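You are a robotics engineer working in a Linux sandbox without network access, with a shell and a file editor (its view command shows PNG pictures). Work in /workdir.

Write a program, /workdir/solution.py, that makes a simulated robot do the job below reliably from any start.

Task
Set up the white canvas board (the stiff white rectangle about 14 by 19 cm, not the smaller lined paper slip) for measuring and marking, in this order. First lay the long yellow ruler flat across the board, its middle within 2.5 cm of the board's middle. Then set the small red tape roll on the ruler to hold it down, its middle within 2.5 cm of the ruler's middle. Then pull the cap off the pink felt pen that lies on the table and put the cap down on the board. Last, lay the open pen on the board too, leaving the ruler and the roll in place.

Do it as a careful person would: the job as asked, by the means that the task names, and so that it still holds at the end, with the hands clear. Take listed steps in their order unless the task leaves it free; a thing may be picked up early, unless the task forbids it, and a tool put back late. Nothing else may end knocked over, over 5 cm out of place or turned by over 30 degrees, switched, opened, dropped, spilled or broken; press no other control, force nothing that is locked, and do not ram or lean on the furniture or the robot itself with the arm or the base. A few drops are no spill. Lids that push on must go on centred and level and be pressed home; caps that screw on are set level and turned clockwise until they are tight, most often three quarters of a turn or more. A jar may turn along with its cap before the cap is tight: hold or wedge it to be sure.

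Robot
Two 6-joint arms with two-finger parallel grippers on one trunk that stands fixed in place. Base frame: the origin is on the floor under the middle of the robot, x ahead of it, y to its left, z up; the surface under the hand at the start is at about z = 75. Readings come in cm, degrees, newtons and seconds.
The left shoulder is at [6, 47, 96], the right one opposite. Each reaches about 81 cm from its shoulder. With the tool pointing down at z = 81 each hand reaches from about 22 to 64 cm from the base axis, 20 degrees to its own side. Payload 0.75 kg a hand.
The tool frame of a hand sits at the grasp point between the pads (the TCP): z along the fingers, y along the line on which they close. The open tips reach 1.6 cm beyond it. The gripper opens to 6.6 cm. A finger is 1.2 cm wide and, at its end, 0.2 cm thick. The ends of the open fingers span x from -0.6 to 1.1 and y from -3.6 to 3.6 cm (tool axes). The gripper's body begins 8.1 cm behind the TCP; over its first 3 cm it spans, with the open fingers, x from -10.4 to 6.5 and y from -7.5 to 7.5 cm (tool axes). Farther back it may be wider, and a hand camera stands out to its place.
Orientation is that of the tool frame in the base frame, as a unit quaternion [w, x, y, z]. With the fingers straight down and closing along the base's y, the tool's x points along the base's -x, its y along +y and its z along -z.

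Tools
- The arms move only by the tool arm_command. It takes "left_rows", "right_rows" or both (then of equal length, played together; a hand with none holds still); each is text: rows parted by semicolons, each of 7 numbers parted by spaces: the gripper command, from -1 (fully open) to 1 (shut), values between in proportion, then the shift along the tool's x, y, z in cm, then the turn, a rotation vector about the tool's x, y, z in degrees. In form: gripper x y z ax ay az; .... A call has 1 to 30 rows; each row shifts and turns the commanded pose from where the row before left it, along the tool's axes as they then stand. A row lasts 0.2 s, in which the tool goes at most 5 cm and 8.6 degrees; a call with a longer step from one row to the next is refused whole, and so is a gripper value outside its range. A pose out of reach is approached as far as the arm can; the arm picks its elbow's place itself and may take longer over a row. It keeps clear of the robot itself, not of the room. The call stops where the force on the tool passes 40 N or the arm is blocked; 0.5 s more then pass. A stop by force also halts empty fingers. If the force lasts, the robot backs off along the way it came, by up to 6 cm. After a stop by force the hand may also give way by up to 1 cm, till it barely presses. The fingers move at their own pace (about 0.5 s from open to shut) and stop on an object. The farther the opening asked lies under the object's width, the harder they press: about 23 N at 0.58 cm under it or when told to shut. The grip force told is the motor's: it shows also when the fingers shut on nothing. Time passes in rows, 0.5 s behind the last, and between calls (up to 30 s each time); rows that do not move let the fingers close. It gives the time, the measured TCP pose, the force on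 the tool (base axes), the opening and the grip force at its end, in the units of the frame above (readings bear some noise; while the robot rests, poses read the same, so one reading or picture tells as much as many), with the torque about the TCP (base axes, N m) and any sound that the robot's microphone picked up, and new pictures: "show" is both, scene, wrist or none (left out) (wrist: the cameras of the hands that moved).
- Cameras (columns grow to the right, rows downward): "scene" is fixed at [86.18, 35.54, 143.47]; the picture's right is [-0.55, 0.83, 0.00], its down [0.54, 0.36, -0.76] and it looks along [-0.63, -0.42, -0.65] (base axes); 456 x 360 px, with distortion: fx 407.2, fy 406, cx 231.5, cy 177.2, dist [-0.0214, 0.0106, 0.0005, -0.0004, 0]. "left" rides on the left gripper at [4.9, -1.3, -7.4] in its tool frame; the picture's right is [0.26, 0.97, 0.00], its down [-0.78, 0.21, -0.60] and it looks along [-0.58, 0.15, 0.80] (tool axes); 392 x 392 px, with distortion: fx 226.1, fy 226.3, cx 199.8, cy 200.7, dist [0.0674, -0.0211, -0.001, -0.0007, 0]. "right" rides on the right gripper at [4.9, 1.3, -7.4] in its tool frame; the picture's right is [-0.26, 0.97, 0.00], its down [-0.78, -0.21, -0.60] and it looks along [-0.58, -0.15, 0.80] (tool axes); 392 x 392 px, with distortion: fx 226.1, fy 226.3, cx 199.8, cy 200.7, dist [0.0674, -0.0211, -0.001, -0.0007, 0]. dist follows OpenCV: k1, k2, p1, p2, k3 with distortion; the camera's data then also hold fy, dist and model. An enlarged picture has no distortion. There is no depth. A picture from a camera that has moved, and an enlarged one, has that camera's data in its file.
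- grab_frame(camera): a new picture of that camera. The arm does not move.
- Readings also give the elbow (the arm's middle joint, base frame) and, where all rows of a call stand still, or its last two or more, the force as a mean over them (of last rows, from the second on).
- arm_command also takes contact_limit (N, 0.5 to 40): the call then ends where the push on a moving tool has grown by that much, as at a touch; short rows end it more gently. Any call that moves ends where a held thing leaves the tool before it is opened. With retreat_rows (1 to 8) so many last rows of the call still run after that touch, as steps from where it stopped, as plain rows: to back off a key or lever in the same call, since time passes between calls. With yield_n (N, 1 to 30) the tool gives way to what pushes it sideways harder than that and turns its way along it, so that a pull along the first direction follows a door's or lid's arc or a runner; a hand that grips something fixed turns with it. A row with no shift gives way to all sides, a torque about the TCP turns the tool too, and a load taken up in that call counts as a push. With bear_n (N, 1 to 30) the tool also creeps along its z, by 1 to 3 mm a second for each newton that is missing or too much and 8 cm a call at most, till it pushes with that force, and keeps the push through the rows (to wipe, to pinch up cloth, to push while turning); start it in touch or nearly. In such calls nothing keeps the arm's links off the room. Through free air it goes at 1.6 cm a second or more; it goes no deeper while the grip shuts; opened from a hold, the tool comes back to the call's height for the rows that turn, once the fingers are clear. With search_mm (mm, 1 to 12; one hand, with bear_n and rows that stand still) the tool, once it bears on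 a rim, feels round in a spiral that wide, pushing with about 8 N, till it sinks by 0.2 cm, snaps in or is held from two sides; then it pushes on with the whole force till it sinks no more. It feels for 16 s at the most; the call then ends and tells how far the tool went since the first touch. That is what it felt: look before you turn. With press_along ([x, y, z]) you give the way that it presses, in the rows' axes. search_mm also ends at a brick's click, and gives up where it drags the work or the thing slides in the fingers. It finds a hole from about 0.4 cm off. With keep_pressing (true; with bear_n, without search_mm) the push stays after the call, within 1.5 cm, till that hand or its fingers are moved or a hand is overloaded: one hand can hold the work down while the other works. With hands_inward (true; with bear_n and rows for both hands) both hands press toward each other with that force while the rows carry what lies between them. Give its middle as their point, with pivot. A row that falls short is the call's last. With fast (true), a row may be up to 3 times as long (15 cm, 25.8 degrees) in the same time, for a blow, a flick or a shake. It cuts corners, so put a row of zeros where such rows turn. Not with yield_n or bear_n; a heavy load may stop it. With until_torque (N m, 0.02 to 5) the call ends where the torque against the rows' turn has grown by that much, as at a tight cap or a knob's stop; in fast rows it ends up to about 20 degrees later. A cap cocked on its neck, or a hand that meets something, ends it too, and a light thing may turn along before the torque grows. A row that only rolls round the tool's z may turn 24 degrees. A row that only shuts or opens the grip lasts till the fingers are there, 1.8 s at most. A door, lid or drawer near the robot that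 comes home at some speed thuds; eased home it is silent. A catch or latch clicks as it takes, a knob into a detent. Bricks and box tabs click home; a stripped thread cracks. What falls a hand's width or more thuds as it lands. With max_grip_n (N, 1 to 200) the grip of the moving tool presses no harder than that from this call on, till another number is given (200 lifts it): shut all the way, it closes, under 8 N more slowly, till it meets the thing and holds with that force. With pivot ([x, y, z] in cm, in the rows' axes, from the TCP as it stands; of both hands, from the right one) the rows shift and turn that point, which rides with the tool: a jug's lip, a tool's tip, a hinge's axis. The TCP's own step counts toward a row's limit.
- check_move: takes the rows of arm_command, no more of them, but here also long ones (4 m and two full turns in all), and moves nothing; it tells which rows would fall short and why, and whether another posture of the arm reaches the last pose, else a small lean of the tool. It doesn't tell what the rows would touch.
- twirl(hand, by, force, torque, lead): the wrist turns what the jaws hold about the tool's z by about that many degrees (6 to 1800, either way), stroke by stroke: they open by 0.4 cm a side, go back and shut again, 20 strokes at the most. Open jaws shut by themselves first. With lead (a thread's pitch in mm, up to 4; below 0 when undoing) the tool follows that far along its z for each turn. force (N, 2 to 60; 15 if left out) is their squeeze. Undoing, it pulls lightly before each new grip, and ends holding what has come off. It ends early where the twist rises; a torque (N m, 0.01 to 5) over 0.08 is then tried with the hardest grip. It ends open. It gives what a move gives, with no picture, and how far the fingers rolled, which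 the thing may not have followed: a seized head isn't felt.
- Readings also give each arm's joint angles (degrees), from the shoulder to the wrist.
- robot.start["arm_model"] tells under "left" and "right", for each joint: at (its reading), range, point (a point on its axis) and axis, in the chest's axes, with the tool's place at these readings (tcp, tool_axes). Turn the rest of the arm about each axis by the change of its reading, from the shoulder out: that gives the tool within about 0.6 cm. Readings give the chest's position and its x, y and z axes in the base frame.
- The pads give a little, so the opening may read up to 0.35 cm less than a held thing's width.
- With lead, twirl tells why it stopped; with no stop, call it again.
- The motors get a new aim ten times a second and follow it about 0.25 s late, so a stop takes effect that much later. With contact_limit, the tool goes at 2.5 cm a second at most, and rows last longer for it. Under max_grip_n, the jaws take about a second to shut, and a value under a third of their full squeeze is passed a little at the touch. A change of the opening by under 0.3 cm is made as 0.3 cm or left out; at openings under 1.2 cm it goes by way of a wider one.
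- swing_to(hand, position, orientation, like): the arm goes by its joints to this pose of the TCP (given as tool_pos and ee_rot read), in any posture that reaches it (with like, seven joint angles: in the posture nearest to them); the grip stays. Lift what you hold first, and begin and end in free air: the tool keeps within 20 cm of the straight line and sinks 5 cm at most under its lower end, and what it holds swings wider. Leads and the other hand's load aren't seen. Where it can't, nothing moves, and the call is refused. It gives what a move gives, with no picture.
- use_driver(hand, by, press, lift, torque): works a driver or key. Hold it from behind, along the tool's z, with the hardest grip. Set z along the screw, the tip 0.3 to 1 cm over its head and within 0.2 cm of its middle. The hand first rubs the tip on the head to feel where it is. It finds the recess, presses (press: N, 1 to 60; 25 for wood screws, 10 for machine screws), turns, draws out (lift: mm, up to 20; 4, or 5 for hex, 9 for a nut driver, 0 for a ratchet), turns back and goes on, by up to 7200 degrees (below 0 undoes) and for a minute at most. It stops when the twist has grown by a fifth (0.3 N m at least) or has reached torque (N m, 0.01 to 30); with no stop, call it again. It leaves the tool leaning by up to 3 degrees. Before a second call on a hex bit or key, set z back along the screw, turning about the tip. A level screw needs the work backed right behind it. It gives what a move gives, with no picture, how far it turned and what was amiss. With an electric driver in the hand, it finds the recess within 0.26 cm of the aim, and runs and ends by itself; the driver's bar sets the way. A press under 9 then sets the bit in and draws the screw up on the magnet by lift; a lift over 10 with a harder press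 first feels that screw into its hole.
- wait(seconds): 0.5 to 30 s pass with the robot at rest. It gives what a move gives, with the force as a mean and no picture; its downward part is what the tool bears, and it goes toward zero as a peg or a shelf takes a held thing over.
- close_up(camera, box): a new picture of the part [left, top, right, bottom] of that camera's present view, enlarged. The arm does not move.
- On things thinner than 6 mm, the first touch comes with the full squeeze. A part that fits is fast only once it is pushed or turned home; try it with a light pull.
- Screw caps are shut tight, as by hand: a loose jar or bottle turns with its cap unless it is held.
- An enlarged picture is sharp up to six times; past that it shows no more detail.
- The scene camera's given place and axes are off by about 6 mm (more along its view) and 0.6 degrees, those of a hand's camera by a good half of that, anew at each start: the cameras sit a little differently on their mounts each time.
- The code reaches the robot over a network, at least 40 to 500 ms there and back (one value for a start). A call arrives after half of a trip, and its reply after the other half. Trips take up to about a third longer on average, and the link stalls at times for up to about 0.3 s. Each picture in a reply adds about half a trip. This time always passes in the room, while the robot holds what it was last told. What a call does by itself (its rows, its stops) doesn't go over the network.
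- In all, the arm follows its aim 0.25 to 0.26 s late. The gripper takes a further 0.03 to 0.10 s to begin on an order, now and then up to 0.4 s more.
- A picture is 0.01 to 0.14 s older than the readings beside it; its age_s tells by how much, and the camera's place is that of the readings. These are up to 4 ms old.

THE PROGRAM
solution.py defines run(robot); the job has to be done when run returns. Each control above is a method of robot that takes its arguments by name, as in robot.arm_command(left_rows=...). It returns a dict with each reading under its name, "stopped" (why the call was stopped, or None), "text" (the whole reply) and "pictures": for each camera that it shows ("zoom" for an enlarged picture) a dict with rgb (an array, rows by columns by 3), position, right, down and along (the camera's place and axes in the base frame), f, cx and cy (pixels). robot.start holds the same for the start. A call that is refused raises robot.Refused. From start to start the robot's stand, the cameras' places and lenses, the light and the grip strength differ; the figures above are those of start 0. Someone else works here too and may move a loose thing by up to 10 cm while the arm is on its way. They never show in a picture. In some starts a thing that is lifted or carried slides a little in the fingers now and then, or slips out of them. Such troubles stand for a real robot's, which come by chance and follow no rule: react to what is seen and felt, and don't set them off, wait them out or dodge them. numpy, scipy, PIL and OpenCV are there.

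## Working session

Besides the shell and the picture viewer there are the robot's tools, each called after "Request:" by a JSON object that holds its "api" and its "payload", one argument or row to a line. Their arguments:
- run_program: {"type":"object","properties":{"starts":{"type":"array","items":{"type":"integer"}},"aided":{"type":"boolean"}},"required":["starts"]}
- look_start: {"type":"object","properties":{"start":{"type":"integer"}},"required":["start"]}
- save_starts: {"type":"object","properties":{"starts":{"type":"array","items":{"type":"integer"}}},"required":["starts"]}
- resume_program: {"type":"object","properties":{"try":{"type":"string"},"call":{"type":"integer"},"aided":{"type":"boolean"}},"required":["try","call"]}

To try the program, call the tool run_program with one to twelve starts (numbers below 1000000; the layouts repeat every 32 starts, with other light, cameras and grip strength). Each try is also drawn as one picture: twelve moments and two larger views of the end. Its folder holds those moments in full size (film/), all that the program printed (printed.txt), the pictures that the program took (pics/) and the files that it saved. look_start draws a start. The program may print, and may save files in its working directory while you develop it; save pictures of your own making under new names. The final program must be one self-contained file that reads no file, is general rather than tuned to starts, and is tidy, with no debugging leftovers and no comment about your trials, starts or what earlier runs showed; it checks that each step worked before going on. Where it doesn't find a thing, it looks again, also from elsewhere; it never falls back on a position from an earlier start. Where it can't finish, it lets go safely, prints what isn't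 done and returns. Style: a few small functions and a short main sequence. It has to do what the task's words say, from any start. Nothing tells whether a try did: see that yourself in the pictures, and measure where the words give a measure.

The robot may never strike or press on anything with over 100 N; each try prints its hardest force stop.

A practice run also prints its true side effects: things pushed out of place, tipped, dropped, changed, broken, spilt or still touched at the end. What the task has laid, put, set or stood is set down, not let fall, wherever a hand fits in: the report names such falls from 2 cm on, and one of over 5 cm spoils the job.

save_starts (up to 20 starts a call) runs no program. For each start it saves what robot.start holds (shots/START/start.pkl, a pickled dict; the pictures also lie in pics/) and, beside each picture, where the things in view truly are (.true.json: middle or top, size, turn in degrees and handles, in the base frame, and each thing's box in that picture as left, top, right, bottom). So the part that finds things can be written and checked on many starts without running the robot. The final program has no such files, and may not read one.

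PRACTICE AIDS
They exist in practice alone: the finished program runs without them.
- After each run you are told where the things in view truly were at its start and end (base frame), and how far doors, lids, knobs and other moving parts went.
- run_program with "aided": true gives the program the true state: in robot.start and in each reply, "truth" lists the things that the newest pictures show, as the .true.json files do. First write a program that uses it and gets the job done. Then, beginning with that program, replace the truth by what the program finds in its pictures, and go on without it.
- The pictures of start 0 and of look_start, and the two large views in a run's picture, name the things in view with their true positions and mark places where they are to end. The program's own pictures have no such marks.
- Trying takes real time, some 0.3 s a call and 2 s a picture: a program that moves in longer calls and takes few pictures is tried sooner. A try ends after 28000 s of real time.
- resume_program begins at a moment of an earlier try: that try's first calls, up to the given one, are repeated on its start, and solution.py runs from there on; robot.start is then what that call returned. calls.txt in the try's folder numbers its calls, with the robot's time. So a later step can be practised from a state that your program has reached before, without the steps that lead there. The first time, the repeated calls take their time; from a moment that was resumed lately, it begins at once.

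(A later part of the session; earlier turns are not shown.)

```bash
cd /workdir; ls dev; wc -l dev/p*.py; cat dev/build.sh; cat dev/p1_base.py
```

```text
__pycache__
build.sh
geo.py
hooks.py
kin.py
lagfit.py
last.sh
lib0.py
m0.png
m1.png
mont.py
old_p3.py
p1_base.py
p2_things.py
p3_arm.py
p4_desk.py
p5_job.py
reg.py
replay.py
sc0.png
sc1.png
show.py
t.png
t_body.py
t_fing.py
t_plan.py
t_plat.py
t_reg.py
tile.py
x1.py
x2.py
  246 dev/p1_base.py
  107 dev/p2_things.py
  198 dev/p3_arm.py
   90 dev/p4_desk.py
  261 dev/p5_job.py
  902 total
cd /workdir/dev; cat p1_base.py p2_things.py p3_arm.py p4_desk.py p5_job.py "$@" > ../solution.py; python3 -c "import ast;ast.parse(open('../solution.py').read())"
"""Set up the canvas board: ruler across it, tape roll on the ruler, then pen cap and open pen on it.

The arms' readings are off by centimetres and degrees, so everything is done in the scene camera's
frame: its close-ups give a map of the table's grain, and a hand finds its true pose by fitting its
own camera's picture to that map. Lengths are in cm and angles in degrees; a hand's place is the
point between its fingertips.
"""
import copy
from collections import namedtuple
from contextlib import suppress
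from functools import partial
from itertools import product

import cv2
import numpy as np
from scipy.spatial.transform import Rotation

TABLE = 75.0
TIP = 1.6                 # the fingertips lie this far beyond the TCP
WIDE = 6.6                # the full opening
UP = np.array([0.0, 0.0, 1.0])
HIGH, CARRY = 12.0, 3.5   # the fingertips' height over the table on the way, empty and with a thing
GAP = 1.1                 # the room between a thing and each finger on the way down
CAP_AT, PULL = 5.9, 8.0   # the cap's middle from the shut pen's, and how far it is pulled


class Trouble(Exception):
    """A step did not go as planned."""


# ---------------------------------------------------------------- geometry

def wrap(angle):
    return (angle + 180.0) % 360.0 - 180.0


def heading(yaw):
    return np.array([np.cos(np.radians(yaw)), np.sin(np.radians(yaw))])


def bearing(vector):
    return np.degrees(np.arctan2(vector[1], vector[0]))


def about_z(angle):
    c, s = heading(angle)
    return np.array([[c, -s, 0], [s, c, 0], [0, 0, 1]])


def about_y(angle):
    c, s = heading(angle)
    return np.array([[c, 0, s], [0, 1, 0], [-s, 0, c]])


def turned(vector):
    return Rotation.from_rotvec(vector, degrees=True).as_matrix()


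def turn_of(axes):
    return Rotation.from_matrix(axes).as_rotvec(degrees=True)


def attitude(yaw, lean):
    """Tool axes with the hand's camera looking along yaw and the fingers leaning that way by lean."""
    return about_z(yaw) @ about_y(180.0 - lean)


def yaw_of(axes):
    return bearing(axes[:, 1]) - 90.0


def blur(image, sigma):
    return cv2.GaussianBlur(image, (0, 0), sigma)


def widen(mask, size):
    return cv2.dilate(mask.astype(np.uint8), cv2.getStructuringElement(cv2.MORPH_ELLIPSE, (size, size))) > 0


def grid(corner, shape, step):
    """The places (rows by columns by 2) of the cells of a top view."""
    return np.asarray(corner) + step * np.moveaxis(np.indices(shape), 0, -1)


class View:
    """A picture with its camera."""

    def __init__(self, picture):
        self.rgb = picture["rgb"].astype(np.float32)
        self.place = np.array(picture["position"], float)
        self.axes = turned(turn_of(np.array([picture[k] for k in ("right", "down", "along")]).T))
        self.focus = np.array([picture["f"], picture.get("fy", picture["f"])])
        self.middle = np.array([picture["cx"], picture["cy"]])

    def moved(self, shift, turn):
        view = copy.copy(self)
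        view.place, view.axes = self.place + shift, turned(turn) @ self.axes
        return view

    def pixels(self, points):
        local = (points - self.place) @ self.axes
        return self.middle + self.focus * local[..., :2] / np.maximum(local[..., 2:], 1e-3)

    def sample(self, image, points):
        """The image's values at these points (rows by columns by 3); NaN outside the picture."""
        at = np.clip(self.pixels(points), -9, 9999).astype(np.float32)
        return cv2.remap(image, at, None, cv2.INTER_LINEAR, borderValue=[np.nan] * 4)

    def top(self, image, cells, height):
        return self.sample(image, np.dstack([cells, np.full(cells.shape[:2], height)]))

    def without_dark(self, image, margin):
        """The image with NaN on the dark arms and the floor."""
        return np.where(widen(self.rgb.max(2) < 90, margin), np.float32("nan"), image)


def merged(layers):
    """The mean of top views, each where it has values."""
    count = np.isfinite(layers).sum(0)
    return np.where(count, np.nansum(layers, 0) / np.maximum(count, 1), np.nan).astype(np.float32)


# ---------------------------------------------------------------- where a hand's camera truly is

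class GrainMap:
    """The table's grain as the scene camera sees it from above."""
    STEP, CORNER, SHAPE = 0.1, np.array([10.0, -60.0]), (700, 1200)

    def __init__(self):
        self.slopes = np.zeros(self.SHAPE + (2,), np.float32)
        self.weight = np.zeros(self.SHAPE, np.float32)

    def grain(self, view, first, shape):
        """Brightness slopes of the bare table, of even strength, and where they count."""
        light = view.without_dark(blur(np.log(view.rgb.mean(2) + 8), 0.8), 7)
        cells = grid(self.CORNER + self.STEP * np.array(first), 2 * np.array(shape), self.STEP / 2)
        top = view.top(light, cells, TABLE)
        top[np.linalg.norm(cells - view.place[:2], axis=2) > 2.2 * (view.place[2] - TABLE)] = np.nan
        slopes = np.dstack(np.gradient(blur(np.nan_to_num(top), 2.2)[::2, ::2], self.STEP))
        edges = np.isnan(top[::2, ::2]) | (np.linalg.norm(slopes, axis=2) > 0.33)
        valid = (~widen(edges, 7)).astype(np.float32)
        slopes *= valid[..., None]
        slopes -= blur(slopes, 6) * (valid / (blur(valid, 6) + 1e-4))[..., None]
        strength = np.sqrt(blur((slopes ** 2).sum(2), 15) / (blur(valid, 15) + 1e-4)) + 0.01
        return np.clip(slopes / strength[..., None], -3, 3), valid

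    def add(self, view):
        slopes, valid = self.grain(view, (0, 0), self.SHAPE)
        self.slopes += (slopes - self.slopes) * (valid / np.maximum(self.weight + valid, 1))[..., None]
        self.weight += valid

    def window(self, view):
        """The first cell and the size of the square of the map that a hand's camera sees."""
        height = view.place[2] - TABLE
        middle = view.place[:2] + 0.7 * height * view.axes[:2, 2] / max(-view.axes[2, 2], 0.7)
        size = int(np.clip(2.6 * height, 24, 44) / self.STEP)
        first = np.clip((middle - self.CORNER) / self.STEP - size / 2, 0, np.array(self.SHAPE) - size)
        return first.astype(int), size

    @staticmethod
    def drift(view, spots, moves):
        """How far table spots would be misplaced for each camera move (shift and turn)."""
        rays = np.c_[spots, np.full(len(spots), TABLE)] - view.place
        rays = np.einsum("mij,nj->mni", turned(moves[:, 3:]), rays)
        places = view.place + moves[:, :3]
        reach = (TABLE - places[:, 2:]) / np.minimum(rays[..., 2], -1e-3)
        return places[:, None, :2] + rays[..., :2] * reach[..., None] - spots

    def search(self, view, skip, reach, turn, rise):
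        """The view moved to the best of many trial poses, by matching patches of grain."""
        (i, j), size = self.window(view)
        r, patch, cell = int(reach / self.STEP / skip), 30 // skip, self.STEP * skip
        pad = r * skip
        known = np.pad(self.slopes, ((pad, pad), (pad, pad), (0, 0)))[i:i + size + 2 * pad, j:j + size + 2 * pad]
        seen, valid = self.grain(view, (i, j), (size, size))
        seen, known = (np.ascontiguousarray(blur(a, 0.6 * skip)[::skip, ::skip]) for a in (seen, known))
        spots, scores = [], []
        for a, b in product(range(0, len(seen) - patch + 1, patch), repeat=2):
            cells = np.argwhere(valid[::skip, ::skip][a:a + patch, b:b + patch])
            if len(cells) > patch * patch / 4:
                spots.append(self.CORNER + self.STEP * np.array([i, j]) + cell * (cells.mean(0) + (a, b)))
                scores.append(cv2.matchTemplate(known[a:a + patch + 2 * r, b:b + patch + 2 * r],
                                                seen[a:a + patch, b:b + patch], cv2.TM_CCORR))
        if len(spots) < 4:
            return view
        moves = np.random.default_rng(0).normal(size=(2500, 6)) * [0, 0, rise, turn, turn, turn]
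        drift = self.drift(view, np.array(spots), moves)
        moves[:, :2] = -drift.mean(1)
        drift = np.clip(np.rint((drift + moves[:, None, :2]) / cell).astype(int), -r, r) + r
        shifted = np.lib.stride_tricks.sliding_window_view(
            np.pad(scores, ((0, 0), (r, r), (r, r))), (2 * r + 1, 2 * r + 1), (1, 2))
        total = sum(shifted[k, drift[:, k, 0], drift[:, k, 1]] for k in range(len(spots)))
        best, a, b = np.unravel_index(total.argmax(), total.shape)
        return view.moved(moves[best, :3] + [(a - r) * cell, (b - r) * cell, 0], moves[best, 3:])

    def polish(self, view, sigma):
        """One least-squares step: the moved view, its likeness to the map and its pose's covariance."""
        (i, j), size = self.window(view)
        seen, valid = self.grain(view, (i, j), (size, size))
        both = ~widen(valid * self.weight[i:i + size, j:j + size] == 0, 3)
        cells = 2 * np.argwhere(both[::2, ::2])
        if len(cells) < 500:
            return view, 0.0, None
        at = tuple(cells.T)
        seen, known = blur(seen, sigma), blur(self.slopes[i:i + size, j:j + size], sigma)
        flow = self.drift(view, self.CORNER + self.STEP * (cells + (i, j)), 0.01 * np.eye(6)) / 0.01
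        a, b = (np.einsum("dnc,mnd->mnc", [g[at] for g in np.gradient(image, self.STEP, axis=(0, 1))],
                          flow).reshape(6, -1) for image in (seen, known))
        seen, known = seen[at].ravel(), known[at].ravel()
        firmness = (a @ b.T + b @ a.T) / 2 + 0.08 * (a @ a.T + b @ b.T)
        if np.linalg.eigvalsh(firmness)[0] <= 0:
            return view, 0.0, None
        move = np.linalg.solve(firmness, (a + b) @ (seen - known) / 2)
        likeness = seen @ known / np.sqrt((seen @ seen) * (known @ known))
        return view.moved(move[:3], move[3:]), likeness, 6 * np.var(seen - known) * np.linalg.inv(firmness)

    def locate(self, view, doubt):
        """The view at its true pose and that pose's covariance, or None. Doubt (cm) sets the search."""
        if doubt > 1:
            view = self.search(view, 2, doubt, 3.5, 0.7)
        view = self.search(view, 1, 1.2, 1.2, 0.3)
        for sigma in (1.5, 1.5, 1.5, 0.7, 0.7, 0.7):
            view, likeness, spread = self.polish(view, sigma)
        self.note = likeness
        return (view, spread) if likeness > 0.25 else None


def finger_offset(view, opening):
    """How far the fingertips lie from where the view (in tool axes) puts them, and the fit's score."""
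    outline = np.array([[1.05, 0.3, 0.0], [0.5, 0.0, TIP], [-0.5, 0.0, TIP], [-0.6, 0.0, 0.2]]) + [0, opening / 2, 0]
    edges, outward = [], []
    for finger in (outline, outline * [1, -1, 1]):
        for a, b in zip(finger, finger[1:]):
            normal = np.cross(b - a, a - view.place)
            normal *= np.sign(normal @ (a - finger.mean(0))) / np.linalg.norm(normal)
            edges += list(np.linspace(a, b, 8)[1:-1])
            outward += [normal] * 6
    light, offset = np.log(view.rgb.max(2) + 30), np.zeros(3)
    for step, gap in ((0.1, 0.15), (0.025, 0.05)):
        trials = offset + step * np.array(list(product(range(-12, 13), repeat=3)))
        outer, inner = (view.sample(blur(light, 8 * gap), trials[:, None] + edges + side * gap * np.array(outward))
                        for side in (1, -1))
        scores = np.clip(np.nan_to_num(outer - inner), -1.2, 1.2).mean(1)
        offset = trials[scores > scores.max() - 0.01].mean(0)
    return offset, scores.max()
```

```bash
cd /workdir; cat dev/p2_things.py dev/p3_arm.py
```

```text
# ---------------------------------------------------------------- finding things

def paleness(rgb):
    return rgb.min(2) / (rgb.max(2) + 1) / 0.2


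def redness(rgb):
    return (rgb[..., 0] + rgb[..., 2] - 2 * rgb[..., 1]) / (rgb.max(2) + 1) / 0.12


def yellowness(rgb):
    return -redness(rgb)


def pinkness(rgb):
    red, green, blue = np.moveaxis(rgb / (rgb.max(2, keepdims=True) + 1), 2, 0)
    return np.clip(np.minimum(red - green, 2 * (blue - green) + 0.1), 0, None) / 0.05


# level: the height of the outline that is matched; colours: measures that rise by 1 or more at its edge;
# depth: the fingertips' height over what bears the thing, as it is gripped
Kind = namedtuple("Kind", "name length width height level colours depth")
BOARD = Kind("board", 18.0, 13.0, 0.4, 0.4, (paleness,), 0.0)
RULER = Kind("ruler", 31.2, 3.4, 0.3, 0.3, (yellowness, paleness), 0.0)
ROLL = Kind("roll", 4.1, 4.1, 1.5, 1.5, (redness,), 0.35)
PEN = Kind("pen", 15.0, 0.95, 1.0, 0.5, (paleness,), 0.1)
CAP = Kind("cap", 3.4, 1.05, 1.1, 0.55, (pinkness,), 0.1)
PARTS = {PEN: [CAP], CAP: [PEN]}


class Spot(namedtuple("Spot", "xy yaw floor")):
    """Where a thing lies: its middle, the direction of its length and the height of what bears it."""

    def point(self, along, across=0.0):
        return self.xy + np.multiply.outer(along, heading(self.yaw)) + np.multiply.outer(across, heading(self.yaw + 90))

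    def local(self, xy):
        return (xy - self.xy) @ about_z(self.yaw)[:2, :2]

    def gap(self, kind, xy):
        """How far these places lie outside a thing of this kind that lies here (below 0: inside)."""
        if kind is ROLL:
            return np.linalg.norm(xy - self.xy, axis=-1) - kind.width / 2
        out = np.abs(self.local(xy)) - (kind.length / 2, kind.width / 2)
        return np.linalg.norm(np.maximum(out, 0), axis=-1) + np.minimum(out.max(-1), 0)


ANYWHERE = Spot(np.array([40.0, -4.0]), 0.0, TABLE)


def outline(kind):
    """Points on a thing's edges and their outward directions, in its own axes."""
    if kind is ROLL:
        around = heading(np.arange(0, 360, 20)).T
        return np.r_[around * kind.width / 2, around * kind.width * 0.35], np.r_[around, -around]
    points, normals = [], []
    for side in (1, -1):
        along = np.linspace(-0.46, 0.46, 16 if kind.length > 5 else 6) * kind.length
        across = np.linspace(-0.25, 0.25, 8 if kind.width > 5 else 3) * kind.width
        points += [(a, side * kind.width / 2) for a in along] + [(side * kind.length / 2, a) for a in across]
        normals += [(0, side)] * len(along) + [(side, 0)] * len(across)
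    return np.array(points), np.array(normals, float)


def edge_probes(kind, spot, eye, gap):
    """Pairs of offsets from a thing's middle, just inside and outside its outline as seen from eye."""
    points, normals = (a @ about_z(-spot.yaw)[:2, :2] for a in outline(kind))
    slant = ((eye[:2] - spot.xy - points) * normals).sum(1) / (eye[2] - spot.floor)
    flank = np.minimum(np.maximum(slant * kind.level, -slant * (kind.height - kind.level)), 1.5 * kind.height)
    if kind is ROLL:
        flank[len(flank) // 2:] = 0
    inward = min(gap, 0.3 if kind is ROLL else 0.35 * kind.width)
    return points - normals * inward, points + normals * (gap + flank)[:, None]


def match(kind, cameras, guess, reach, swing, step):
    """The best fit of a thing's outline within reach (cm) and swing (degrees) of the guess.

    Cameras holds a list of views for each camera. Returns the spot, the share of the outline in
    sight that shows an edge, and the share in sight, summed over the cameras.
    """
    gap = max(2 * step, 0.3)
    r, pad = int(reach / step), int((np.hypot(kind.length, kind.width) / 2 + gap + 1.5 * kind.height) / step) + 2
    cells = grid(guess.xy - step * (r + pad), (2 * (r + pad) + 1,) * 2, step)
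    turn = np.degrees(2.5 * step / kind.length)
    count = 0 if kind is ROLL else int(swing / turn)
    yaws = guess.yaw + turn * np.arange(-count, count + 1)
    edge, sight = np.zeros((2, len(yaws), 2 * r + 1, 2 * r + 1), np.float32)
    for views in cameras:
        tops = [merged([v.top(v.without_dark(blur(colour(v.rgb), 0.7), 3), cells, guess.floor + kind.level) for v in views])
                for colour in kind.colours]
        windows = np.lib.stride_tricks.sliding_window_view(np.array(tops), (2 * r + 1, 2 * r + 1), (1, 2))
        for k, yaw in enumerate(yaws):
            probes = np.rint(np.array(edge_probes(kind, guess._replace(yaw=yaw), views[0].place, gap)) / step)
            for inner, outer in zip(*probes.astype(int) + pad):
                rise = np.clip((windows[:, inner[0], inner[1]] - windows[:, outer[0], outer[1]]).max(0), -1, 1)
                sight[k] += (rise == rise) / probes.shape[1]
                edge[k] += cv2.patchNaNs(rise, 0) / probes.shape[1]
    score = edge - 0.4 * sight - 0.06 / reach * np.linalg.norm(cells[pad:-pad, pad:-pad] - guess.xy, axis=2)
    best = np.unravel_index(score.argmax(), score.shape)
    plateau = np.argwhere(score > score[best] - 0.08 * sight[best] - 1e-6)
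    plateau = plateau[np.abs(plateau - best).max(1) <= 10]
    k, a, b = np.average(plateau, 0, score[tuple(plateau.T)] - score[best] + 0.08 * sight[best] + 1e-5)
    spot = Spot(guess.xy + step * (np.array([a, b]) - r), np.interp(k, range(len(yaws)), yaws), guess.floor)
    return spot, edge[best] / max(sight[best], 1e-6), sight[best]


# ---------------------------------------------------------------- moving

class Arm:
    """One arm, moved in the scene camera's frame in spite of its joints' friction and offsets."""

    def __init__(self, robot, side, grain):
        self.robot, self.side, self.grain = robot, side, grain
        model = robot.start["arm_model"][side]
        joints = np.array([model["point"][k] for k in (1, 3, 5)] + [model["tcp"]])
        self.shoulder = joints[0] + robot.start["chest position"]
        self.upper, self.fore, self.hand = np.linalg.norm(np.diff(joints, axis=0), axis=1) + [0, 0, TIP]
        self.take_in(robot.start)
        self.aim = self.read                          # the pose last commanded
        self.way = np.zeros(6)                        # the side of its friction band on which each joint stands
        self.sag = np.zeros(6)                        # how far each joint trails its command, friction apart
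        self.opening = WIDE                           # the opening last commanded
        self.fixes = []                               # (joint angles, error of the readings, its covariance)
        self.fingers, self.fingers_score = np.zeros(3), 0.0
        eye = View(robot.start["pictures"][side])
        self.mount = (eye.place - self.read[0]) @ self.read[1], self.read[1].T @ eye.axes

    def take_in(self, reply):
        axes = Rotation.from_quat(np.roll(reply[f"{self.side}_ee_rot"], -1)).as_matrix()
        self.read = np.array(reply[f"{self.side}_tool_pos"]) + TIP * axes[:, 2], axes
        self.width, self.push = reply[f"{self.side}_grip_width"], reply[f"{self.side}_ft_force"][2]

    def pose_at(self, q):
        upper = about_z(q[0]) @ about_y(q[1])
        fore = upper @ about_y(q[2])
        axes = fore @ about_z(q[3]) @ about_y(q[4]) @ about_z(q[5])
        return self.shoulder + self.upper * upper[:, 2] + self.fore * fore[:, 2] + self.hand * axes[:, 2], axes

    def joints_at(self, place, axes):
        wrist = place - self.hand * axes[:, 2] - self.shoulder
        elbow = np.arccos(np.clip((wrist @ wrist - self.upper ** 2 - self.fore ** 2) / (2 * self.upper * self.fore), -1, 1))
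        shoulder = bearing([wrist[2], np.hypot(*wrist[:2])]) - bearing(
            [self.upper + self.fore * np.cos(elbow), self.fore * np.sin(elbow)])
        rest = (about_z(bearing(wrist)) @ about_y(shoulder + np.degrees(elbow))).T @ axes
        return np.array([bearing(wrist), shoulder, np.degrees(elbow), bearing(rest[:, 2]),
                         np.degrees(np.arccos(np.clip(rest[2, 2], -1, 1))), bearing([-rest[2, 0], rest[2, 1]])])

    def strain(self, place, axes):
        """How near a pose is to the arm's limits: 0 at ease, infinite out of reach."""
        q = self.joints_at(place, axes)
        slack = np.array([q[1] - 70, 55 - q[2], q[2] - 145, abs(q[3]) - 70, 30 - q[4], q[4] - 100, abs(q[5]) - 120])
        slack = np.maximum(slack / [8, 25, 15, 45, 17, 20, 40], 0)
        return (slack ** 2).sum() + (q[5] / 400) ** 2 if slack.max() < 1 else np.inf

    def error_causes(self, q):
        """How offsets of the joints, the hand's mount and the scene camera show in the hand's pose."""
        place, axes = self.pose_at(q)
        moves = [np.r_[p - place, turn_of(a @ axes.T)] for p, a in map(self.pose_at, q + np.eye(6))]
        tilts = [np.r_[np.radians(np.cross(e, place - [40, 0, TABLE])), e] for e in np.eye(3)]
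        return np.array([2 * m for m in moves] + tilts + list(np.eye(6)[:3]) + list(0.4 * np.c_[axes.T, np.zeros((3, 3))])).T

    def error_at(self, q):
        """The shift and turn from the readings to the truth, from the fixes so far."""
        if not self.fixes:
            return np.zeros(6)
        angles, errors, spreads = zip(*self.fixes[-20:])
        angles = np.array(angles + (q,))
        causes = np.vstack([self.error_causes(a) for a in angles])
        apart = (((angles[:, None] - angles) / [15, 15, 15, 40, 40, 40]) ** 2).sum(2)
        joint = causes @ causes.T + np.kron(np.exp(-apart / 2), np.diag([0.2] * 3 + [0.6] * 3) ** 2)
        for k, spread in enumerate(spreads):
            joint[6 * k:6 * k + 6, 6 * k:6 * k + 6] += spread + np.diag([0.04] * 3 + [0.2] * 3) ** 2 * (len(spreads) - k)
        return joint[-6:, :-6] @ np.linalg.solve(joint[:-6, :-6], np.ravel(errors))

    def pose(self):
        """The fingertips' true place and axes."""
        error = self.error_at(self.joints_at(*self.read))
        axes = turned(error[3:]) @ self.read[1]
        return self.read[0] + error[:3] + axes @ self.fingers, axes

    def reading_for(self, place, axes):
        reading = place, axes
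        for _ in range(2):
            error = self.error_at(self.joints_at(*reading))
            reading = place - axes @ self.fingers - error[:3], turned(-error[3:]) @ axes
        return reading

    def look(self):
        """Take a picture and fix the hand's true pose from it, if it can be; gives the view."""
        raw = View(self.robot.close_up(camera=self.side, box=[56, 0, 344, 288])["pictures"]["zoom"])
        axes = raw.axes @ self.mount[1].T
        place = raw.place - axes @ self.mount[0]
        if self.width > WIDE - 0.1:
            local = raw.moved(self.mount[0] + TIP * UP - raw.place, turn_of(axes.T))
            offset, score = finger_offset(local, self.width)
            if score > self.fingers_score:
                self.fingers, self.fingers_score = offset, score
        q = self.joints_at(place, axes)
        error = self.error_at(q)
        view = raw.moved(error[:3] + (turned(error[3:]) - np.eye(3)) @ (raw.place - place), error[3:])
        found = (self.fixes and self.grain.locate(view, 1)) or self.grain.locate(view, 4.5)
        if not found:
            return view
        view, spread = found
        turn = view.axes @ raw.axes.T
        lever = turn @ (place - raw.place)
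        carry = np.eye(6)
        carry[:3, 3:] = np.radians(np.cross(np.eye(3), lever)).T
        self.fixes.append((q, np.r_[view.place + lever - place, turn_of(turn)], carry @ spread @ carry.T))
        return view

    def rows(self, poses):
        """Rows that lead the commanded pose through these poses."""
        rows, (place, axes) = [], self.aim
        for next_place, next_axes in poses:
            shift = (next_place - TIP * next_axes[:, 2] - place + TIP * axes[:, 2]) @ axes
            row = np.r_[1 - 2 * self.opening / WIDE, shift, turn_of(axes.T @ next_axes)]
            rows.append(" ".join(f"{value:.4f}" for value in row))
            place, axes = next_place, next_axes
        return rows

    def send(self, rows):
        """Run rows; raises Trouble if the call is stopped."""
        reply = self.robot.arm_command(**{f"{self.side}_rows": "; ".join(rows)})
        self.take_in(reply)
        if reply["stopped"]:
            self.aim, self.way, self.sag = self.read, np.zeros(6), np.zeros(6)
            raise Trouble(f"the {self.side} hand {reply['stopped']}")

    def play(self, poses):
        """Command these poses, one a row."""
        for first in range(0, len(poses), 30):
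            part = poses[first:first + 30]
            self.send(self.rows(part))
            self.aim = part[-1]

    def line(self, start, end, pace):
        """Poses from start to end, eased in and out, turning the way the wrist can."""
        yaws, rests = [], []
        for place, axes in (start, end):
            waist = self.joints_at(place, axes)[0]
            yaws.append(waist + wrap(yaw_of(axes) - waist))
            rests.append(about_z(-yaws[-1]) @ axes)
        step, turn, tilt = end[0] - start[0], yaws[1] - yaws[0], turn_of(rests[1] @ rests[0].T)
        count = 2 + int(1.5 * max(np.linalg.norm(step), (abs(turn) + np.linalg.norm(tilt)) / 2.5) / pace)
        return [(start[0] + s * step, about_z(yaws[0] + s * turn) @ turned(s * tilt) @ rests[0])
                for s in (1 - np.cos(np.linspace(0, np.pi, count + 1)[1:])) / 2]

    def move(self, place, axes, pace=2.5, free=True):
        """Go straight to this true pose, by at most pace (cm) a row, leading each joint by its friction."""
        last, poses = self.joints_at(*self.read), []
        for reading in self.line(self.read, self.reading_for(place, axes), pace):
            q = self.joints_at(*reading)
            self.way, last = np.clip(self.way + wrap(q - last) / 0.1, -1, 1), q
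            band = [0.15, 0.8 + 0.3 * np.sin(np.radians(q[1])) ** 2, 0.35, 0.15, 0.2, 0.12]
            poses.append(self.pose_at(q + self.sag + band * self.way))
        self.play(poses + poses[-1:])
        if free:
            self.sag += 0.6 * np.clip(wrap(last - self.joints_at(*self.read)), -1.5, 1.5)

    def shift(self, step, pace=1.0, free=True):
        place, axes = self.pose()
        self.move(place + step, axes, pace, free)

    def lower(self, place, axes):
        """Come down on this true pose and rest there without pressing; gives the height that is left."""
        for _ in range(3):
            self.move(place + 0.8 * UP, axes, 1.0)
            if np.linalg.norm((self.pose()[0] - place)[:2]) < 0.35:
                break
        self.move(place, axes, 0.4, free=False)
        for _ in range(3):
            left = self.pose()[0][2] - place[2]
            if left < 0.05 or self.push > 11:
                break
            self.play([(self.aim[0] - min(left + 0.05, 0.25) * UP, self.aim[1])] * 2)
        self.way = np.zeros(6)
        self.play([self.pose_at(self.joints_at(*self.read) + self.sag)] * 2)
        return self.pose()[0][2] - place[2]

    def set_opening(self, *openings):
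        """Command these openings, one a row, and give the fingers time."""
        self.opening = openings[-1]
        self.send([f"{1 - 2 * width / WIDE:.4f} 0 0 0 0 0 0" for width in openings + openings[-1:] * 2])

    def park(self):
        """Rise, go out of the scene camera's way and open."""
        place, rest = self.pose()[0], np.array([33.0, 0.98 * self.shoulder[1], 114.0])
        if place[2] < TABLE + HIGH - 2:
            self.shift((TABLE + HIGH - place[2]) * UP, 1.5, free=False)
        if np.linalg.norm(place - rest) > 5:
            self.move(rest, attitude(0, 0))
        if self.opening < WIDE:
            self.set_opening(WIDE)

    def can_follow(self, *poses):
        """Whether the way through these true poses is within the arm's limits and clear of the robot itself."""
        stops = [self.read] + [self.reading_for(*pose) for pose in poses]
        route = [pose for start, end in zip(stops, stops[1:]) for pose in self.line(start, end, 20)]
        if min(self.joints_at(*pose)[4] for pose in route) < 11:
            return False
        rows = self.rows(route[::-(len(route) // 31 + 1)][::-1])
        return "every row is in reach" in self.robot.check_move(**{f"{self.side}_rows": "; ".join(rows)})["text"]
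```

```bash
cd /workdir; cat dev/p4_desk.py
```

```text
# ---------------------------------------------------------------- what lies where

class Desk:
    """The two arms and the things on the table, as last seen."""
    STEP = 0.25
    CELLS = grid((12.0, -52.0), (232, 400), STEP)

    def __init__(self, robot):
        self.robot, self.grain = robot, GrainMap()
        self.left, self.right = self.arms = [Arm(robot, side, self.grain) for side in ("left", "right")]
        self.eye = View(robot.start["pictures"]["scene"])
        self.spots, self.clutter = {}, None
        self.held = {}                                # for each arm that holds a thing: its kind and the grip

    def scene_views(self, places, most=8):
        """Close-ups of the scene camera that cover these places on the table."""
        size = np.array(self.eye.rgb.shape[1::-1])
        box = size // 2.6
        corners = np.array(list(product(*np.linspace(0, size - box, 25).astype(int).T)))
        pixels = self.eye.pixels(np.c_[places, np.full(len(places), TABLE)])
        inside = ((pixels > corners[:, None] + 2) & (pixels < corners[:, None] + box - 2)).all(2)
        views = []
        while len(views) < most and inside.sum(1).max() > 0.01 * len(places):
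            counts = inside.sum(1)
            ties = np.flatnonzero(counts == counts.max())
            best = ties[np.linalg.norm(corners[ties] - corners[ties].mean(0), axis=1).argmin()]
            part = [int(value) for value in np.r_[corners[best], corners[best] + box]]
            views.append(View(self.robot.close_up(camera="scene", box=part)["pictures"]["zoom"]))
            inside &= ~inside[best]
        return views

    def support(self, xy, kind):
        """The height of what bears a thing of this kind with its middle at this place."""
        bases = {BOARD: (), RULER: (BOARD,)}.get(kind, (BOARD, RULER))
        return max([TABLE] + [self.spots[base].floor + base.height for base in bases
                              if base in self.spots and self.spots[base].gap(base, xy) < 0])

    def find(self, kind, cameras, guess, reach, swing):
        """Look for a thing around a guess and note where it lies; tells whether it was seen."""
        spot = match(kind, cameras, guess, reach, swing, 0.25)[0]
        spot = spot._replace(floor=self.support(spot.xy, kind))
        spot, edge, sight = match(kind, cameras, spot, 1.2, min(swing, 60 / kind.length), 0.08)
        if edge > 0.65 and sight > 0.35:
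            self.spots[kind] = spot
        return edge > 0.65 and sight > 0.35

    def seek(self, kind):
        """Look for a thing with the hands' cameras, from several places."""
        for arm, (x, y, yaw) in product(self.arms[::-1], ((32, 30, 0), (36, 14, -20), (30, 20, -60), (30, 34, 30))):
            side = np.sign(arm.shoulder[1])
            arm.move(np.array([x, side * y, TABLE + 22]), attitude(side * yaw, -10))
            found = self.find(kind, [[arm.look()]], ANYWHERE, 42, 90)
            arm.park()
            if found:
                return
        raise Trouble(f"the {kind.name} is nowhere to be seen")

    def survey(self, *kinds):
        """With the arms out of the way, find these things and map whatever else lies about."""
        views = self.scene_views(self.CELLS[24:216:8, 16:368:8].reshape(-1, 2))
        for view in views:
            self.grain.add(view)
        self.spots = {}
        for kind in kinds:
            if not self.find(kind, [views], ANYWHERE, 42, 90):
                self.seek(kind)
        tops = [view.top(view.without_dark(blur(np.log(view.rgb[..., 1] + 20), 1.5), 3), self.CELLS, TABLE) for view in views]
        slope = merged([np.hypot(*np.gradient(top, self.STEP)) for top in tops])
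        clutter = (slope > 0.4) | widen(~widen(np.isfinite(slope), 7), 7)
        for kind, spot in self.spots.items():
            clutter &= spot.gap(kind, self.CELLS) > 0.9 + kind.height
        self.clutter = self.STEP * cv2.distanceTransform((~clutter).astype(np.uint8), cv2.DIST_L2, 3)

    def check(self, kind, arm):
        """Look at a thing again from where this hand is; gives how far it lies from where it was thought."""
        guess = self.spots[kind]
        around = np.r_[guess.point(np.linspace(-0.6, 0.6, 9) * kind.length), guess.point(0, np.array([-3, 3]))]
        cameras = [views for views in ([arm.look()], self.scene_views(around, 2)) if views]
        if not self.find(kind, cameras, guess, min(11, kind.length), 10 if kind.length > 10 else 0):
            raise Trouble(f"the {kind.name} is not where it was")
        return np.linalg.norm(self.spots[kind].xy - guess.xy)

    def room(self, places, level, *ignored):
        """The least distance from these places to anything that may stand higher than level."""
        cells = np.clip(np.rint((places - self.CELLS[0, 0]) / self.STEP), 0, np.array(self.clutter.shape) - 1)
        gaps = [spot.gap(kind, places).min() for kind, spot in self.spots.items()
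                if kind not in ignored and spot.floor + kind.height > level + 0.05]
        return min(gaps + [self.clutter[tuple(cells.astype(int).T)].min() + 0.3])
```

```bash
cd /workdir; cat dev/p5_job.py; cat dev/hooks.py; cat dev/x2.py
```

```text
# ---------------------------------------------------------------- handling

BODY = np.array([[x, side * y, z] for side in (1, -1) for x, y, z in (       # the gripper's outer corners
    (6.5, 2.0, -9.0), (6.5, 2.0, -11.5), (3.0, 4.0, -9.7), (3.0, 7.5, -9.7), (-3.0, 7.5, -9.7), (-10.4, 2.5, -9.7))])


class Grip(namedtuple("Grip", "arm shift turn lean")):
    """How a hand holds a thing: how far along it, turned from its length by how much, and its lean."""

    def pose(self, spot, lift=0.0):
        height = spot.floor + 0.55 * abs(np.sin(np.radians(self.lean))) + lift
        return np.r_[spot.point(self.shift), height], attitude(spot.yaw + self.turn, self.lean)


def crowding(room, wanted):
    return 8 * max(0.0, 1 - room / wanted) ** 2


def awkwardness(desk, kind, grip, spot):
    """How ill this grip suits a thing at this spot: the arm's strain and the want of room for the hand."""
    cost = sum(grip.arm.strain(*grip.pose(spot, lift)) for lift in (0, HIGH))
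    if cost == np.inf:
        return cost
    place, axes = grip.pose(spot)
    fingers = place + np.array(list(product((-0.6, 1.0), (kind.width / 2 + GAP) * np.array([1, -1]), [0]))) @ axes.T
    cost += crowding(desk.room(fingers[:, :2], spot.floor, kind, *PARTS.get(kind, ())), 1.2)
    body = place + BODY @ axes.T
    for height, weight in ((5.5, 0.5), (9.0, 0.15)):
        low = body[body[:, 2] < TABLE + height]
        if len(low):
            cost += weight * crowding(desk.room(low[:, :2], low[:, 2].min() - 2.0), 3.0)
    return cost


def best_goal(desk, kind, grip, goals):
    """The cost and the spot of the goal that suits this grip best. Goals are (cost, spot) pairs."""
    start = grip.arm.joints_at(*grip.pose(desk.spots[kind]))
    best = np.inf, None
    for cost, goal in sorted(goals, key=lambda pair: pair[0]):
        if cost < best[0]:
            end = grip.arm.joints_at(*grip.pose(goal))
            twist = abs(end[3] + end[5] - start[3] - start[5])
            cost += awkwardness(desk, kind, grip, goal) + (twist / 200) ** 2
            best = min(best, (cost, goal), key=lambda pair: pair[0])
    return best


def best_grip(desk, kind, grips, goals):
    """The grip with which a thing is best brought to one of the goals, or None."""
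    spot, plans = desk.spots[kind], []
    for grip in grips:
        cost = awkwardness(desk, kind, grip, spot) + (grip.shift / 7) ** 2 + (grip.lean / 45) ** 2
        if cost < np.inf:
            rest, goal = best_goal(desk, kind, grip, goals)
            plans += [(cost + rest, grip, goal)] * (goal is not None)
    for _, grip, goal in sorted(plans, key=lambda plan: plan[0])[:25]:
        if grip.arm.can_follow(grip.pose(spot, HIGH), grip.pose(spot), grip.pose(goal, CARRY), grip.pose(goal)):
            return grip
    return None


def any_grips(desk, kind):
    shifts = np.arange(-6, 7, 1.5) if kind.length > 10 else [0.0]
    turns = range(0, 360, 20) if kind is ROLL else (0, 180)
    return [Grip(*choice) for choice in product(desk.arms, shifts, turns, (0, 10, 20, 30))
            if abs(choice[1]) < kind.length / 3]


def make_sure_held(arm, kind):
    if not kind.width - 0.55 < arm.width < kind.width + 0.4:
        raise Trouble(f"the {kind.name} is not in the {arm.side} hand")


def take(desk, kind, grip):
    """Grip a thing where it lies, looking twice on the way down."""
    arm = grip.arm
    arm.move(*grip.pose(desk.spots[kind], HIGH))
    for lift in (7.5, 3.0):
        arm.move(*grip.pose(desk.spots[kind], lift), 1.5)
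        if desk.check(kind, arm) > 2.5:
            raise Trouble(f"the {kind.name} has been moved")
    arm.set_opening(kind.width + 2 * GAP)
    if arm.lower(*grip.pose(desk.spots[kind], kind.depth)) > 0.6:
        raise Trouble(f"something is in the way beside the {kind.name}")
    arm.set_opening(kind.width + GAP, kind.width + 0.3, 0)
    make_sure_held(arm, kind)
    desk.held[arm] = kind, grip


def carry(desk, kind, grip, base, goals):
    """Carry a held thing low to the best of the goals on base and rest it there."""
    arm = grip.arm
    arm.shift((desk.spots[kind].floor + CARRY + 0.3 - arm.pose()[0][2]) * UP, 0.7)
    for _ in range(3):
        goal = best_goal(desk, kind, grip, goals(desk))[1]
        if goal is None:
            break
        make_sure_held(arm, kind)
        arm.move(*grip.pose(goal._replace(floor=TABLE), CARRY), 2.0)
        if base is None:
            arm.look()
        if base is None or desk.check(base, arm) < 0.6:
            make_sure_held(arm, kind)
            arm.lower(*grip.pose(goal, min(kind.depth, 0.1) - 0.05))
            desk.spots[kind] = goal
            return
    raise Trouble(f"there is no place for the {kind.name}")


def release(desk, arm):
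    """Open the fingers a little and rise."""
    desk.held.pop(arm, None)
    arm.set_opening(*np.minimum(arm.width + np.array([0.0, 0.5, 1.0, 1.6]), WIDE))
    arm.shift(1.5 * UP, 0.5, free=False)
    arm.shift(6 * UP)


def bring(desk, kind, base, goals):
    """Pick a thing up, put it at one of the goals and let go of it."""
    grip = best_grip(desk, kind, any_grips(desk, kind), goals(desk))
    if grip is None:
        raise Trouble(f"no hand reaches the {kind.name}")
    take(desk, kind, grip)
    carry(desk, kind, grip, base, goals)
    release(desk, grip.arm)


def clear_hands(desk):
    """Set down whatever the hands still hold and take them out of the way."""
    for arm, (kind, grip) in list(desk.held.items()):
        place, axes = arm.pose()
        if arm.width > kind.width / 2:
            with suppress(Trouble):
                arm.lower(*grip._replace(shift=0).pose(Spot(place[:2], yaw_of(axes) - grip.turn,
                                                            desk.support(place[:2], kind)), 0.1))
    for arm in desk.arms:
        with suppress(Trouble):
            if arm.opening == 0:
                release(desk, arm)
        arm.park()


# ---------------------------------------------------------------- the job

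def footprint(kind, spot):
    return spot.point(*outline(kind)[0].T)


def ruler_goals(desk):
    board = desk.spots[BOARD]
    goals = []
    for shift, turn, flip in product((0, -0.6, 0.6), (0, -8, 8, -16, 16, -30, 30), (0, 180)):
        spot = Spot(board.point(shift), board.yaw + turn + flip, TABLE + BOARD.height)
        cost = crowding(desk.room(footprint(RULER, spot), spot.floor, RULER), 2.0)
        goals.append((cost + 0.1 * abs(shift) + (turn / 10) ** 2, spot))
    return goals


def roll_goals(desk):
    ruler = desk.spots[RULER]
    return [(0.0, Spot(ruler.xy, yaw, ruler.floor + RULER.height)) for yaw in range(-90, 91, 30)]


def board_goals(kind, desk):
    """Spots on the bare board for the pen or its cap, with room from its edges and all that is on it."""
    board, goals = desk.spots[BOARD], []
    turns = range(0, 360, 15) if kind is CAP else [flip + turn for flip in (0, 180) for turn in (0, -8, 8, -16, 16)]
    alongs = (-6.0, -4.0, 4.0, 6.0) if kind is CAP else (-1.0, 0.0, 1.0)
    for along, across, turn in product(alongs, (-4.6, -4.1, -3.6, 3.6, 4.1, 4.6), turns):
        spot = Spot(board.point(along, across), board.yaw + turn, TABLE + BOARD.height)
        places = footprint(kind, spot)
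        room = min(desk.room(places, spot.floor, kind), -board.gap(BOARD, places).max())
        if room > 0:
            goals.append((crowding(room, 2.0), spot))
    return goals


def cap_goals(desk):
    """Spots for the cap that leave the pen's best spot free."""
    pen = best_goal(desk, PEN, pen_grip(desk), board_goals(PEN, desk))[1]
    return [(cost + (crowding(pen.gap(PEN, spot.xy), 4.0) if pen else 0), spot) for cost, spot in board_goals(CAP, desk)]


def pen_grip(desk):
    return Grip(desk.right, -4.8, 0, 35)


def cap_grip(desk):
    return Grip(desk.left, 0.2, 180, 35)


def meeting_cost(desk, pen):
    """How ill a spot of the shut pen suits the right hand holding it while the left pulls at its cap."""
    cost = awkwardness(desk, PEN, pen_grip(desk), pen)
    for pull in (0, PULL):
        if cost < np.inf:
            cost += awkwardness(desk, CAP, cap_grip(desk), pen._replace(xy=pen.point(CAP_AT + pull)))
    return cost


def meeting_goals(desk):
    goals = []
    for x, y, yaw in product(range(26, 50, 2), range(-22, 0, 2), (75, 90, 105, 120)):
        spot = Spot(np.array([x, y], float), yaw, TABLE)
        room = desk.room(footprint(PEN, spot), TABLE, PEN, CAP)
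        if room > 1.0:
            goals.append((crowding(room, 3.0) + meeting_cost(desk, spot), spot))
    return goals


def uncap(desk):
    """Pull the cap off with both hands, then put cap and pen on the board."""
    hold, pull = pen_grip(desk), cap_grip(desk)
    goals = meeting_goals(desk)
    if meeting_cost(desk, desk.spots[PEN]) > min(cost for cost, _ in goals) + 2:
        bring(desk, PEN, None, lambda desk: goals)
        return False
    take(desk, PEN, hold)
    pen = desk.spots[PEN]
    desk.spots[CAP] = pen._replace(xy=pen.point(CAP_AT))
    take(desk, CAP, pull)
    for grip in (hold, pull):
        grip.arm.shift(1.0 * UP, 0.5, free=False)
    pull.arm.shift(PULL * np.r_[heading(pen.yaw), 0], 1.0, free=False)
    make_sure_held(hold.arm, PEN)
    pull.arm.look(); hold.arm.look(); desk.scene_views(pen.point(np.linspace(-8,16,9)),1)
    carry(desk, CAP, pull, BOARD, cap_goals)
    release(desk, pull.arm)
    pull.arm.look()
    pull.arm.park()
    carry(desk, PEN, hold, BOARD, partial(board_goals, PEN))
    release(desk, hold.arm)
    hold.arm.look()
    return True


def off_middle(desk, kind, base):
    return np.linalg.norm(desk.spots[kind].xy - desk.spots[base].xy)


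def run(robot):
    desk = Desk(robot)
    for _ in range(8):
        try:
            clear_hands(desk)
            desk.survey(BOARD, RULER, ROLL, PEN, CAP)
            pen = desk.spots[PEN]
            if pen.local(desk.spots[CAP].xy)[0] < 0:
                desk.spots[PEN] = pen._replace(yaw=pen.yaw + 180)
            if off_middle(desk, RULER, BOARD) > 1.8:
                bring(desk, RULER, BOARD, ruler_goals)
            elif off_middle(desk, ROLL, RULER) > 1.8:
                bring(desk, ROLL, RULER, roll_goals)
            elif uncap(desk):
                clear_hands(desk)
                desk.survey()
                return
        except Trouble as trouble:
            print(trouble)

# ================= development wrapper
import pickle as _pk, time as _tm, traceback as _tb
np.set_printoptions(precision=2,suppress=True,linewidth=220)
_OUT=[];_LOG=[]
def dbg(*a): _OUT.append(' '.join(str(x) for x in a))
def _truth(names=('ruler','canvas board','paper tape roll','felt pen','felt pen cap')):
    for _,_,r in _LOG[::-1]:
        if 'truth' in r:
            return {t['name']:t for t in r['truth'] if t['name'] in names and not (t['centre'][1]<-42 and t['centre'][2]>80)}
    return {}
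class _Spy:
    def __init__(s,robot): s._r=robot; s.start=robot.start; s.Refused=robot.Refused; _LOG.append(('start',{},robot.start))
    def __getattr__(s,n):
        def f(**k):
            r=getattr(s._r,n)(**k); _LOG.append((n,k,r))
            if n=='check_move' and 'every row is in reach' not in r['text']: dbg('   check_move:',r['text'][:200].replace('\n',' '))
            return r
        return f
def _F(h):
    for _,_,r in _LOG[::-1]:
        if h+'_ft_force' in r: return np.array(r[h+'_ft_force']),r[h+'_gripper_force']
def _near(s): return ' '.join(f"{k}{t['centre']}y{t['yaw']:.0f}t{t['tilt']}" for k,t in _truth().items() if np.linalg.norm(np.array(t['centre'])-s.pose()[0])<11 and k!='canvas board')
def _n(): return f'#{len(_LOG)-1}'
_move=Arm.move
def _m(s,p,R,pace=2.5,free=True):
    try: _move(s,p,R,pace,free)
    finally:
        n,nR=s.pose(); dbg(_n(),s.side[0],'move',p.round(1),'err',n-p,turn_of(nR@R.T).round(1),'F',_F(s.side)[0].round(),'w',s.width,_near(s) if s.opening==0 else '')
Arm.move=_m
_lower=Arm.lower
def _lo(s,p,R):
    h=_lower(s,p,R); dbg(_n(),s.side[0],'LOWERED',s.pose()[0]-p,'Fz',[r[s.side+'_ft_force'][2] for n,k,r in _LOG[-4:] if n=='arm_command']); return h
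Arm.lower=_lo
_look=Arm.look
def _l(s):
    b=s.pose(); n=len(s.fixes); v=_look(s); a=s.pose(); ok=len(s.fixes)>n
    dbg(_n(),s.side[0],'LOOK',ok,'like %.2f'%getattr(s.grain,'note',0),'chg',a[0]-b[0],turn_of(a[1]@b[1].T).round(1),'fing',s.fingers)
    _LOG[-1][2]['view']=(v.place,v.axes,ok)
    return v
Arm.look=_l
_so=Arm.set_opening
def _s(s,*o):
    try: _so(s,*o)
    finally: dbg(_n(),s.side[0],'open %.1f'%o[-1],'w',s.width,'grip',_F(s.side)[1],'F',_F(s.side)[0].round(),'at',s.pose()[0],_near(s))
Arm.set_opening=_s
_match=match
def match(kind,cameras,guess,reach,swing,step):
    r=_match(kind,cameras,guess,reach,swing,step)
    if step<0.2: dbg(_n(),'  see',kind.name,r[0].xy,'yaw %.1f floor %.1f edge %.2f sight %.2f'%(r[0].yaw,r[0].floor,r[1],r[2])); _LOG[-1][2].setdefault('seen',[]).append((kind.name,tuple(r[0]),r[1],r[2]))
    return r
_take=take
def take(desk,kind,grip): dbg('TAKE',kind.name,grip.arm.side,grip[1:]); return _take(desk,kind,grip)
_print=print
def print(*a): dbg('PRINT',*a); _print(*[str(x)[:110] for x in a])
_run=run
def run(robot):
    try: _run(_Spy(robot))
    except Exception: dbg(_tb.format_exc()); _print(_tb.format_exc()[-400:])
    dbg('cpu %.0f'%_tm.process_time())
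    open('out.txt','w').write('\n'.join(_OUT)+'\n'); _pk.dump(_LOG,open('log.pkl','wb'))
def run(robot):
    desk=Desk(robot); a=desk.right
    clear_hands(desk); desk.survey(BOARD,RULER,ROLL,PEN,CAP)
    r=desk.spots[RULER]; g=Grip(a,0,90 if r.yaw<0 else 270,-20)
    a.move(*g.pose(r,HIGH))
    for lift in (7.5,3): a.move(*g.pose(desk.spots[RULER],lift),1.5); desk.check(RULER,a)
    a.set_opening(4.0); r=desk.spots[RULER]; top=r._replace(floor=TABLE+0.3)
    left=a.lower(*g.pose(top)); 
    a.move(*g.pose(top,left-0.5),0.5,False); dbg(_truth()['ruler'])
    for k in (1,2):
        a.move(*g.pose(top._replace(xy=r.xy+k*np.array([2.5,-1])),left-0.5),0.5,False)
    a.shift(1.5*UP,0.5,False); a.shift(6*UP); desk.check(RULER,a); a.park()
    a.move(np.array([30,-25,82.]),attitude(90,0)); a.move(np.array([18,-25,82.]),attitude(90,0),1.0,False); dbg(_LOG[-1][2]['text'][:500]); dbg({k:v for k,v in _LOG[-1][2].items() if k not in('text','pictures','truth')}.keys())
    a.move(np.array([30,-25,82.]),attitude(90,0),1.0,False); a.park()
```

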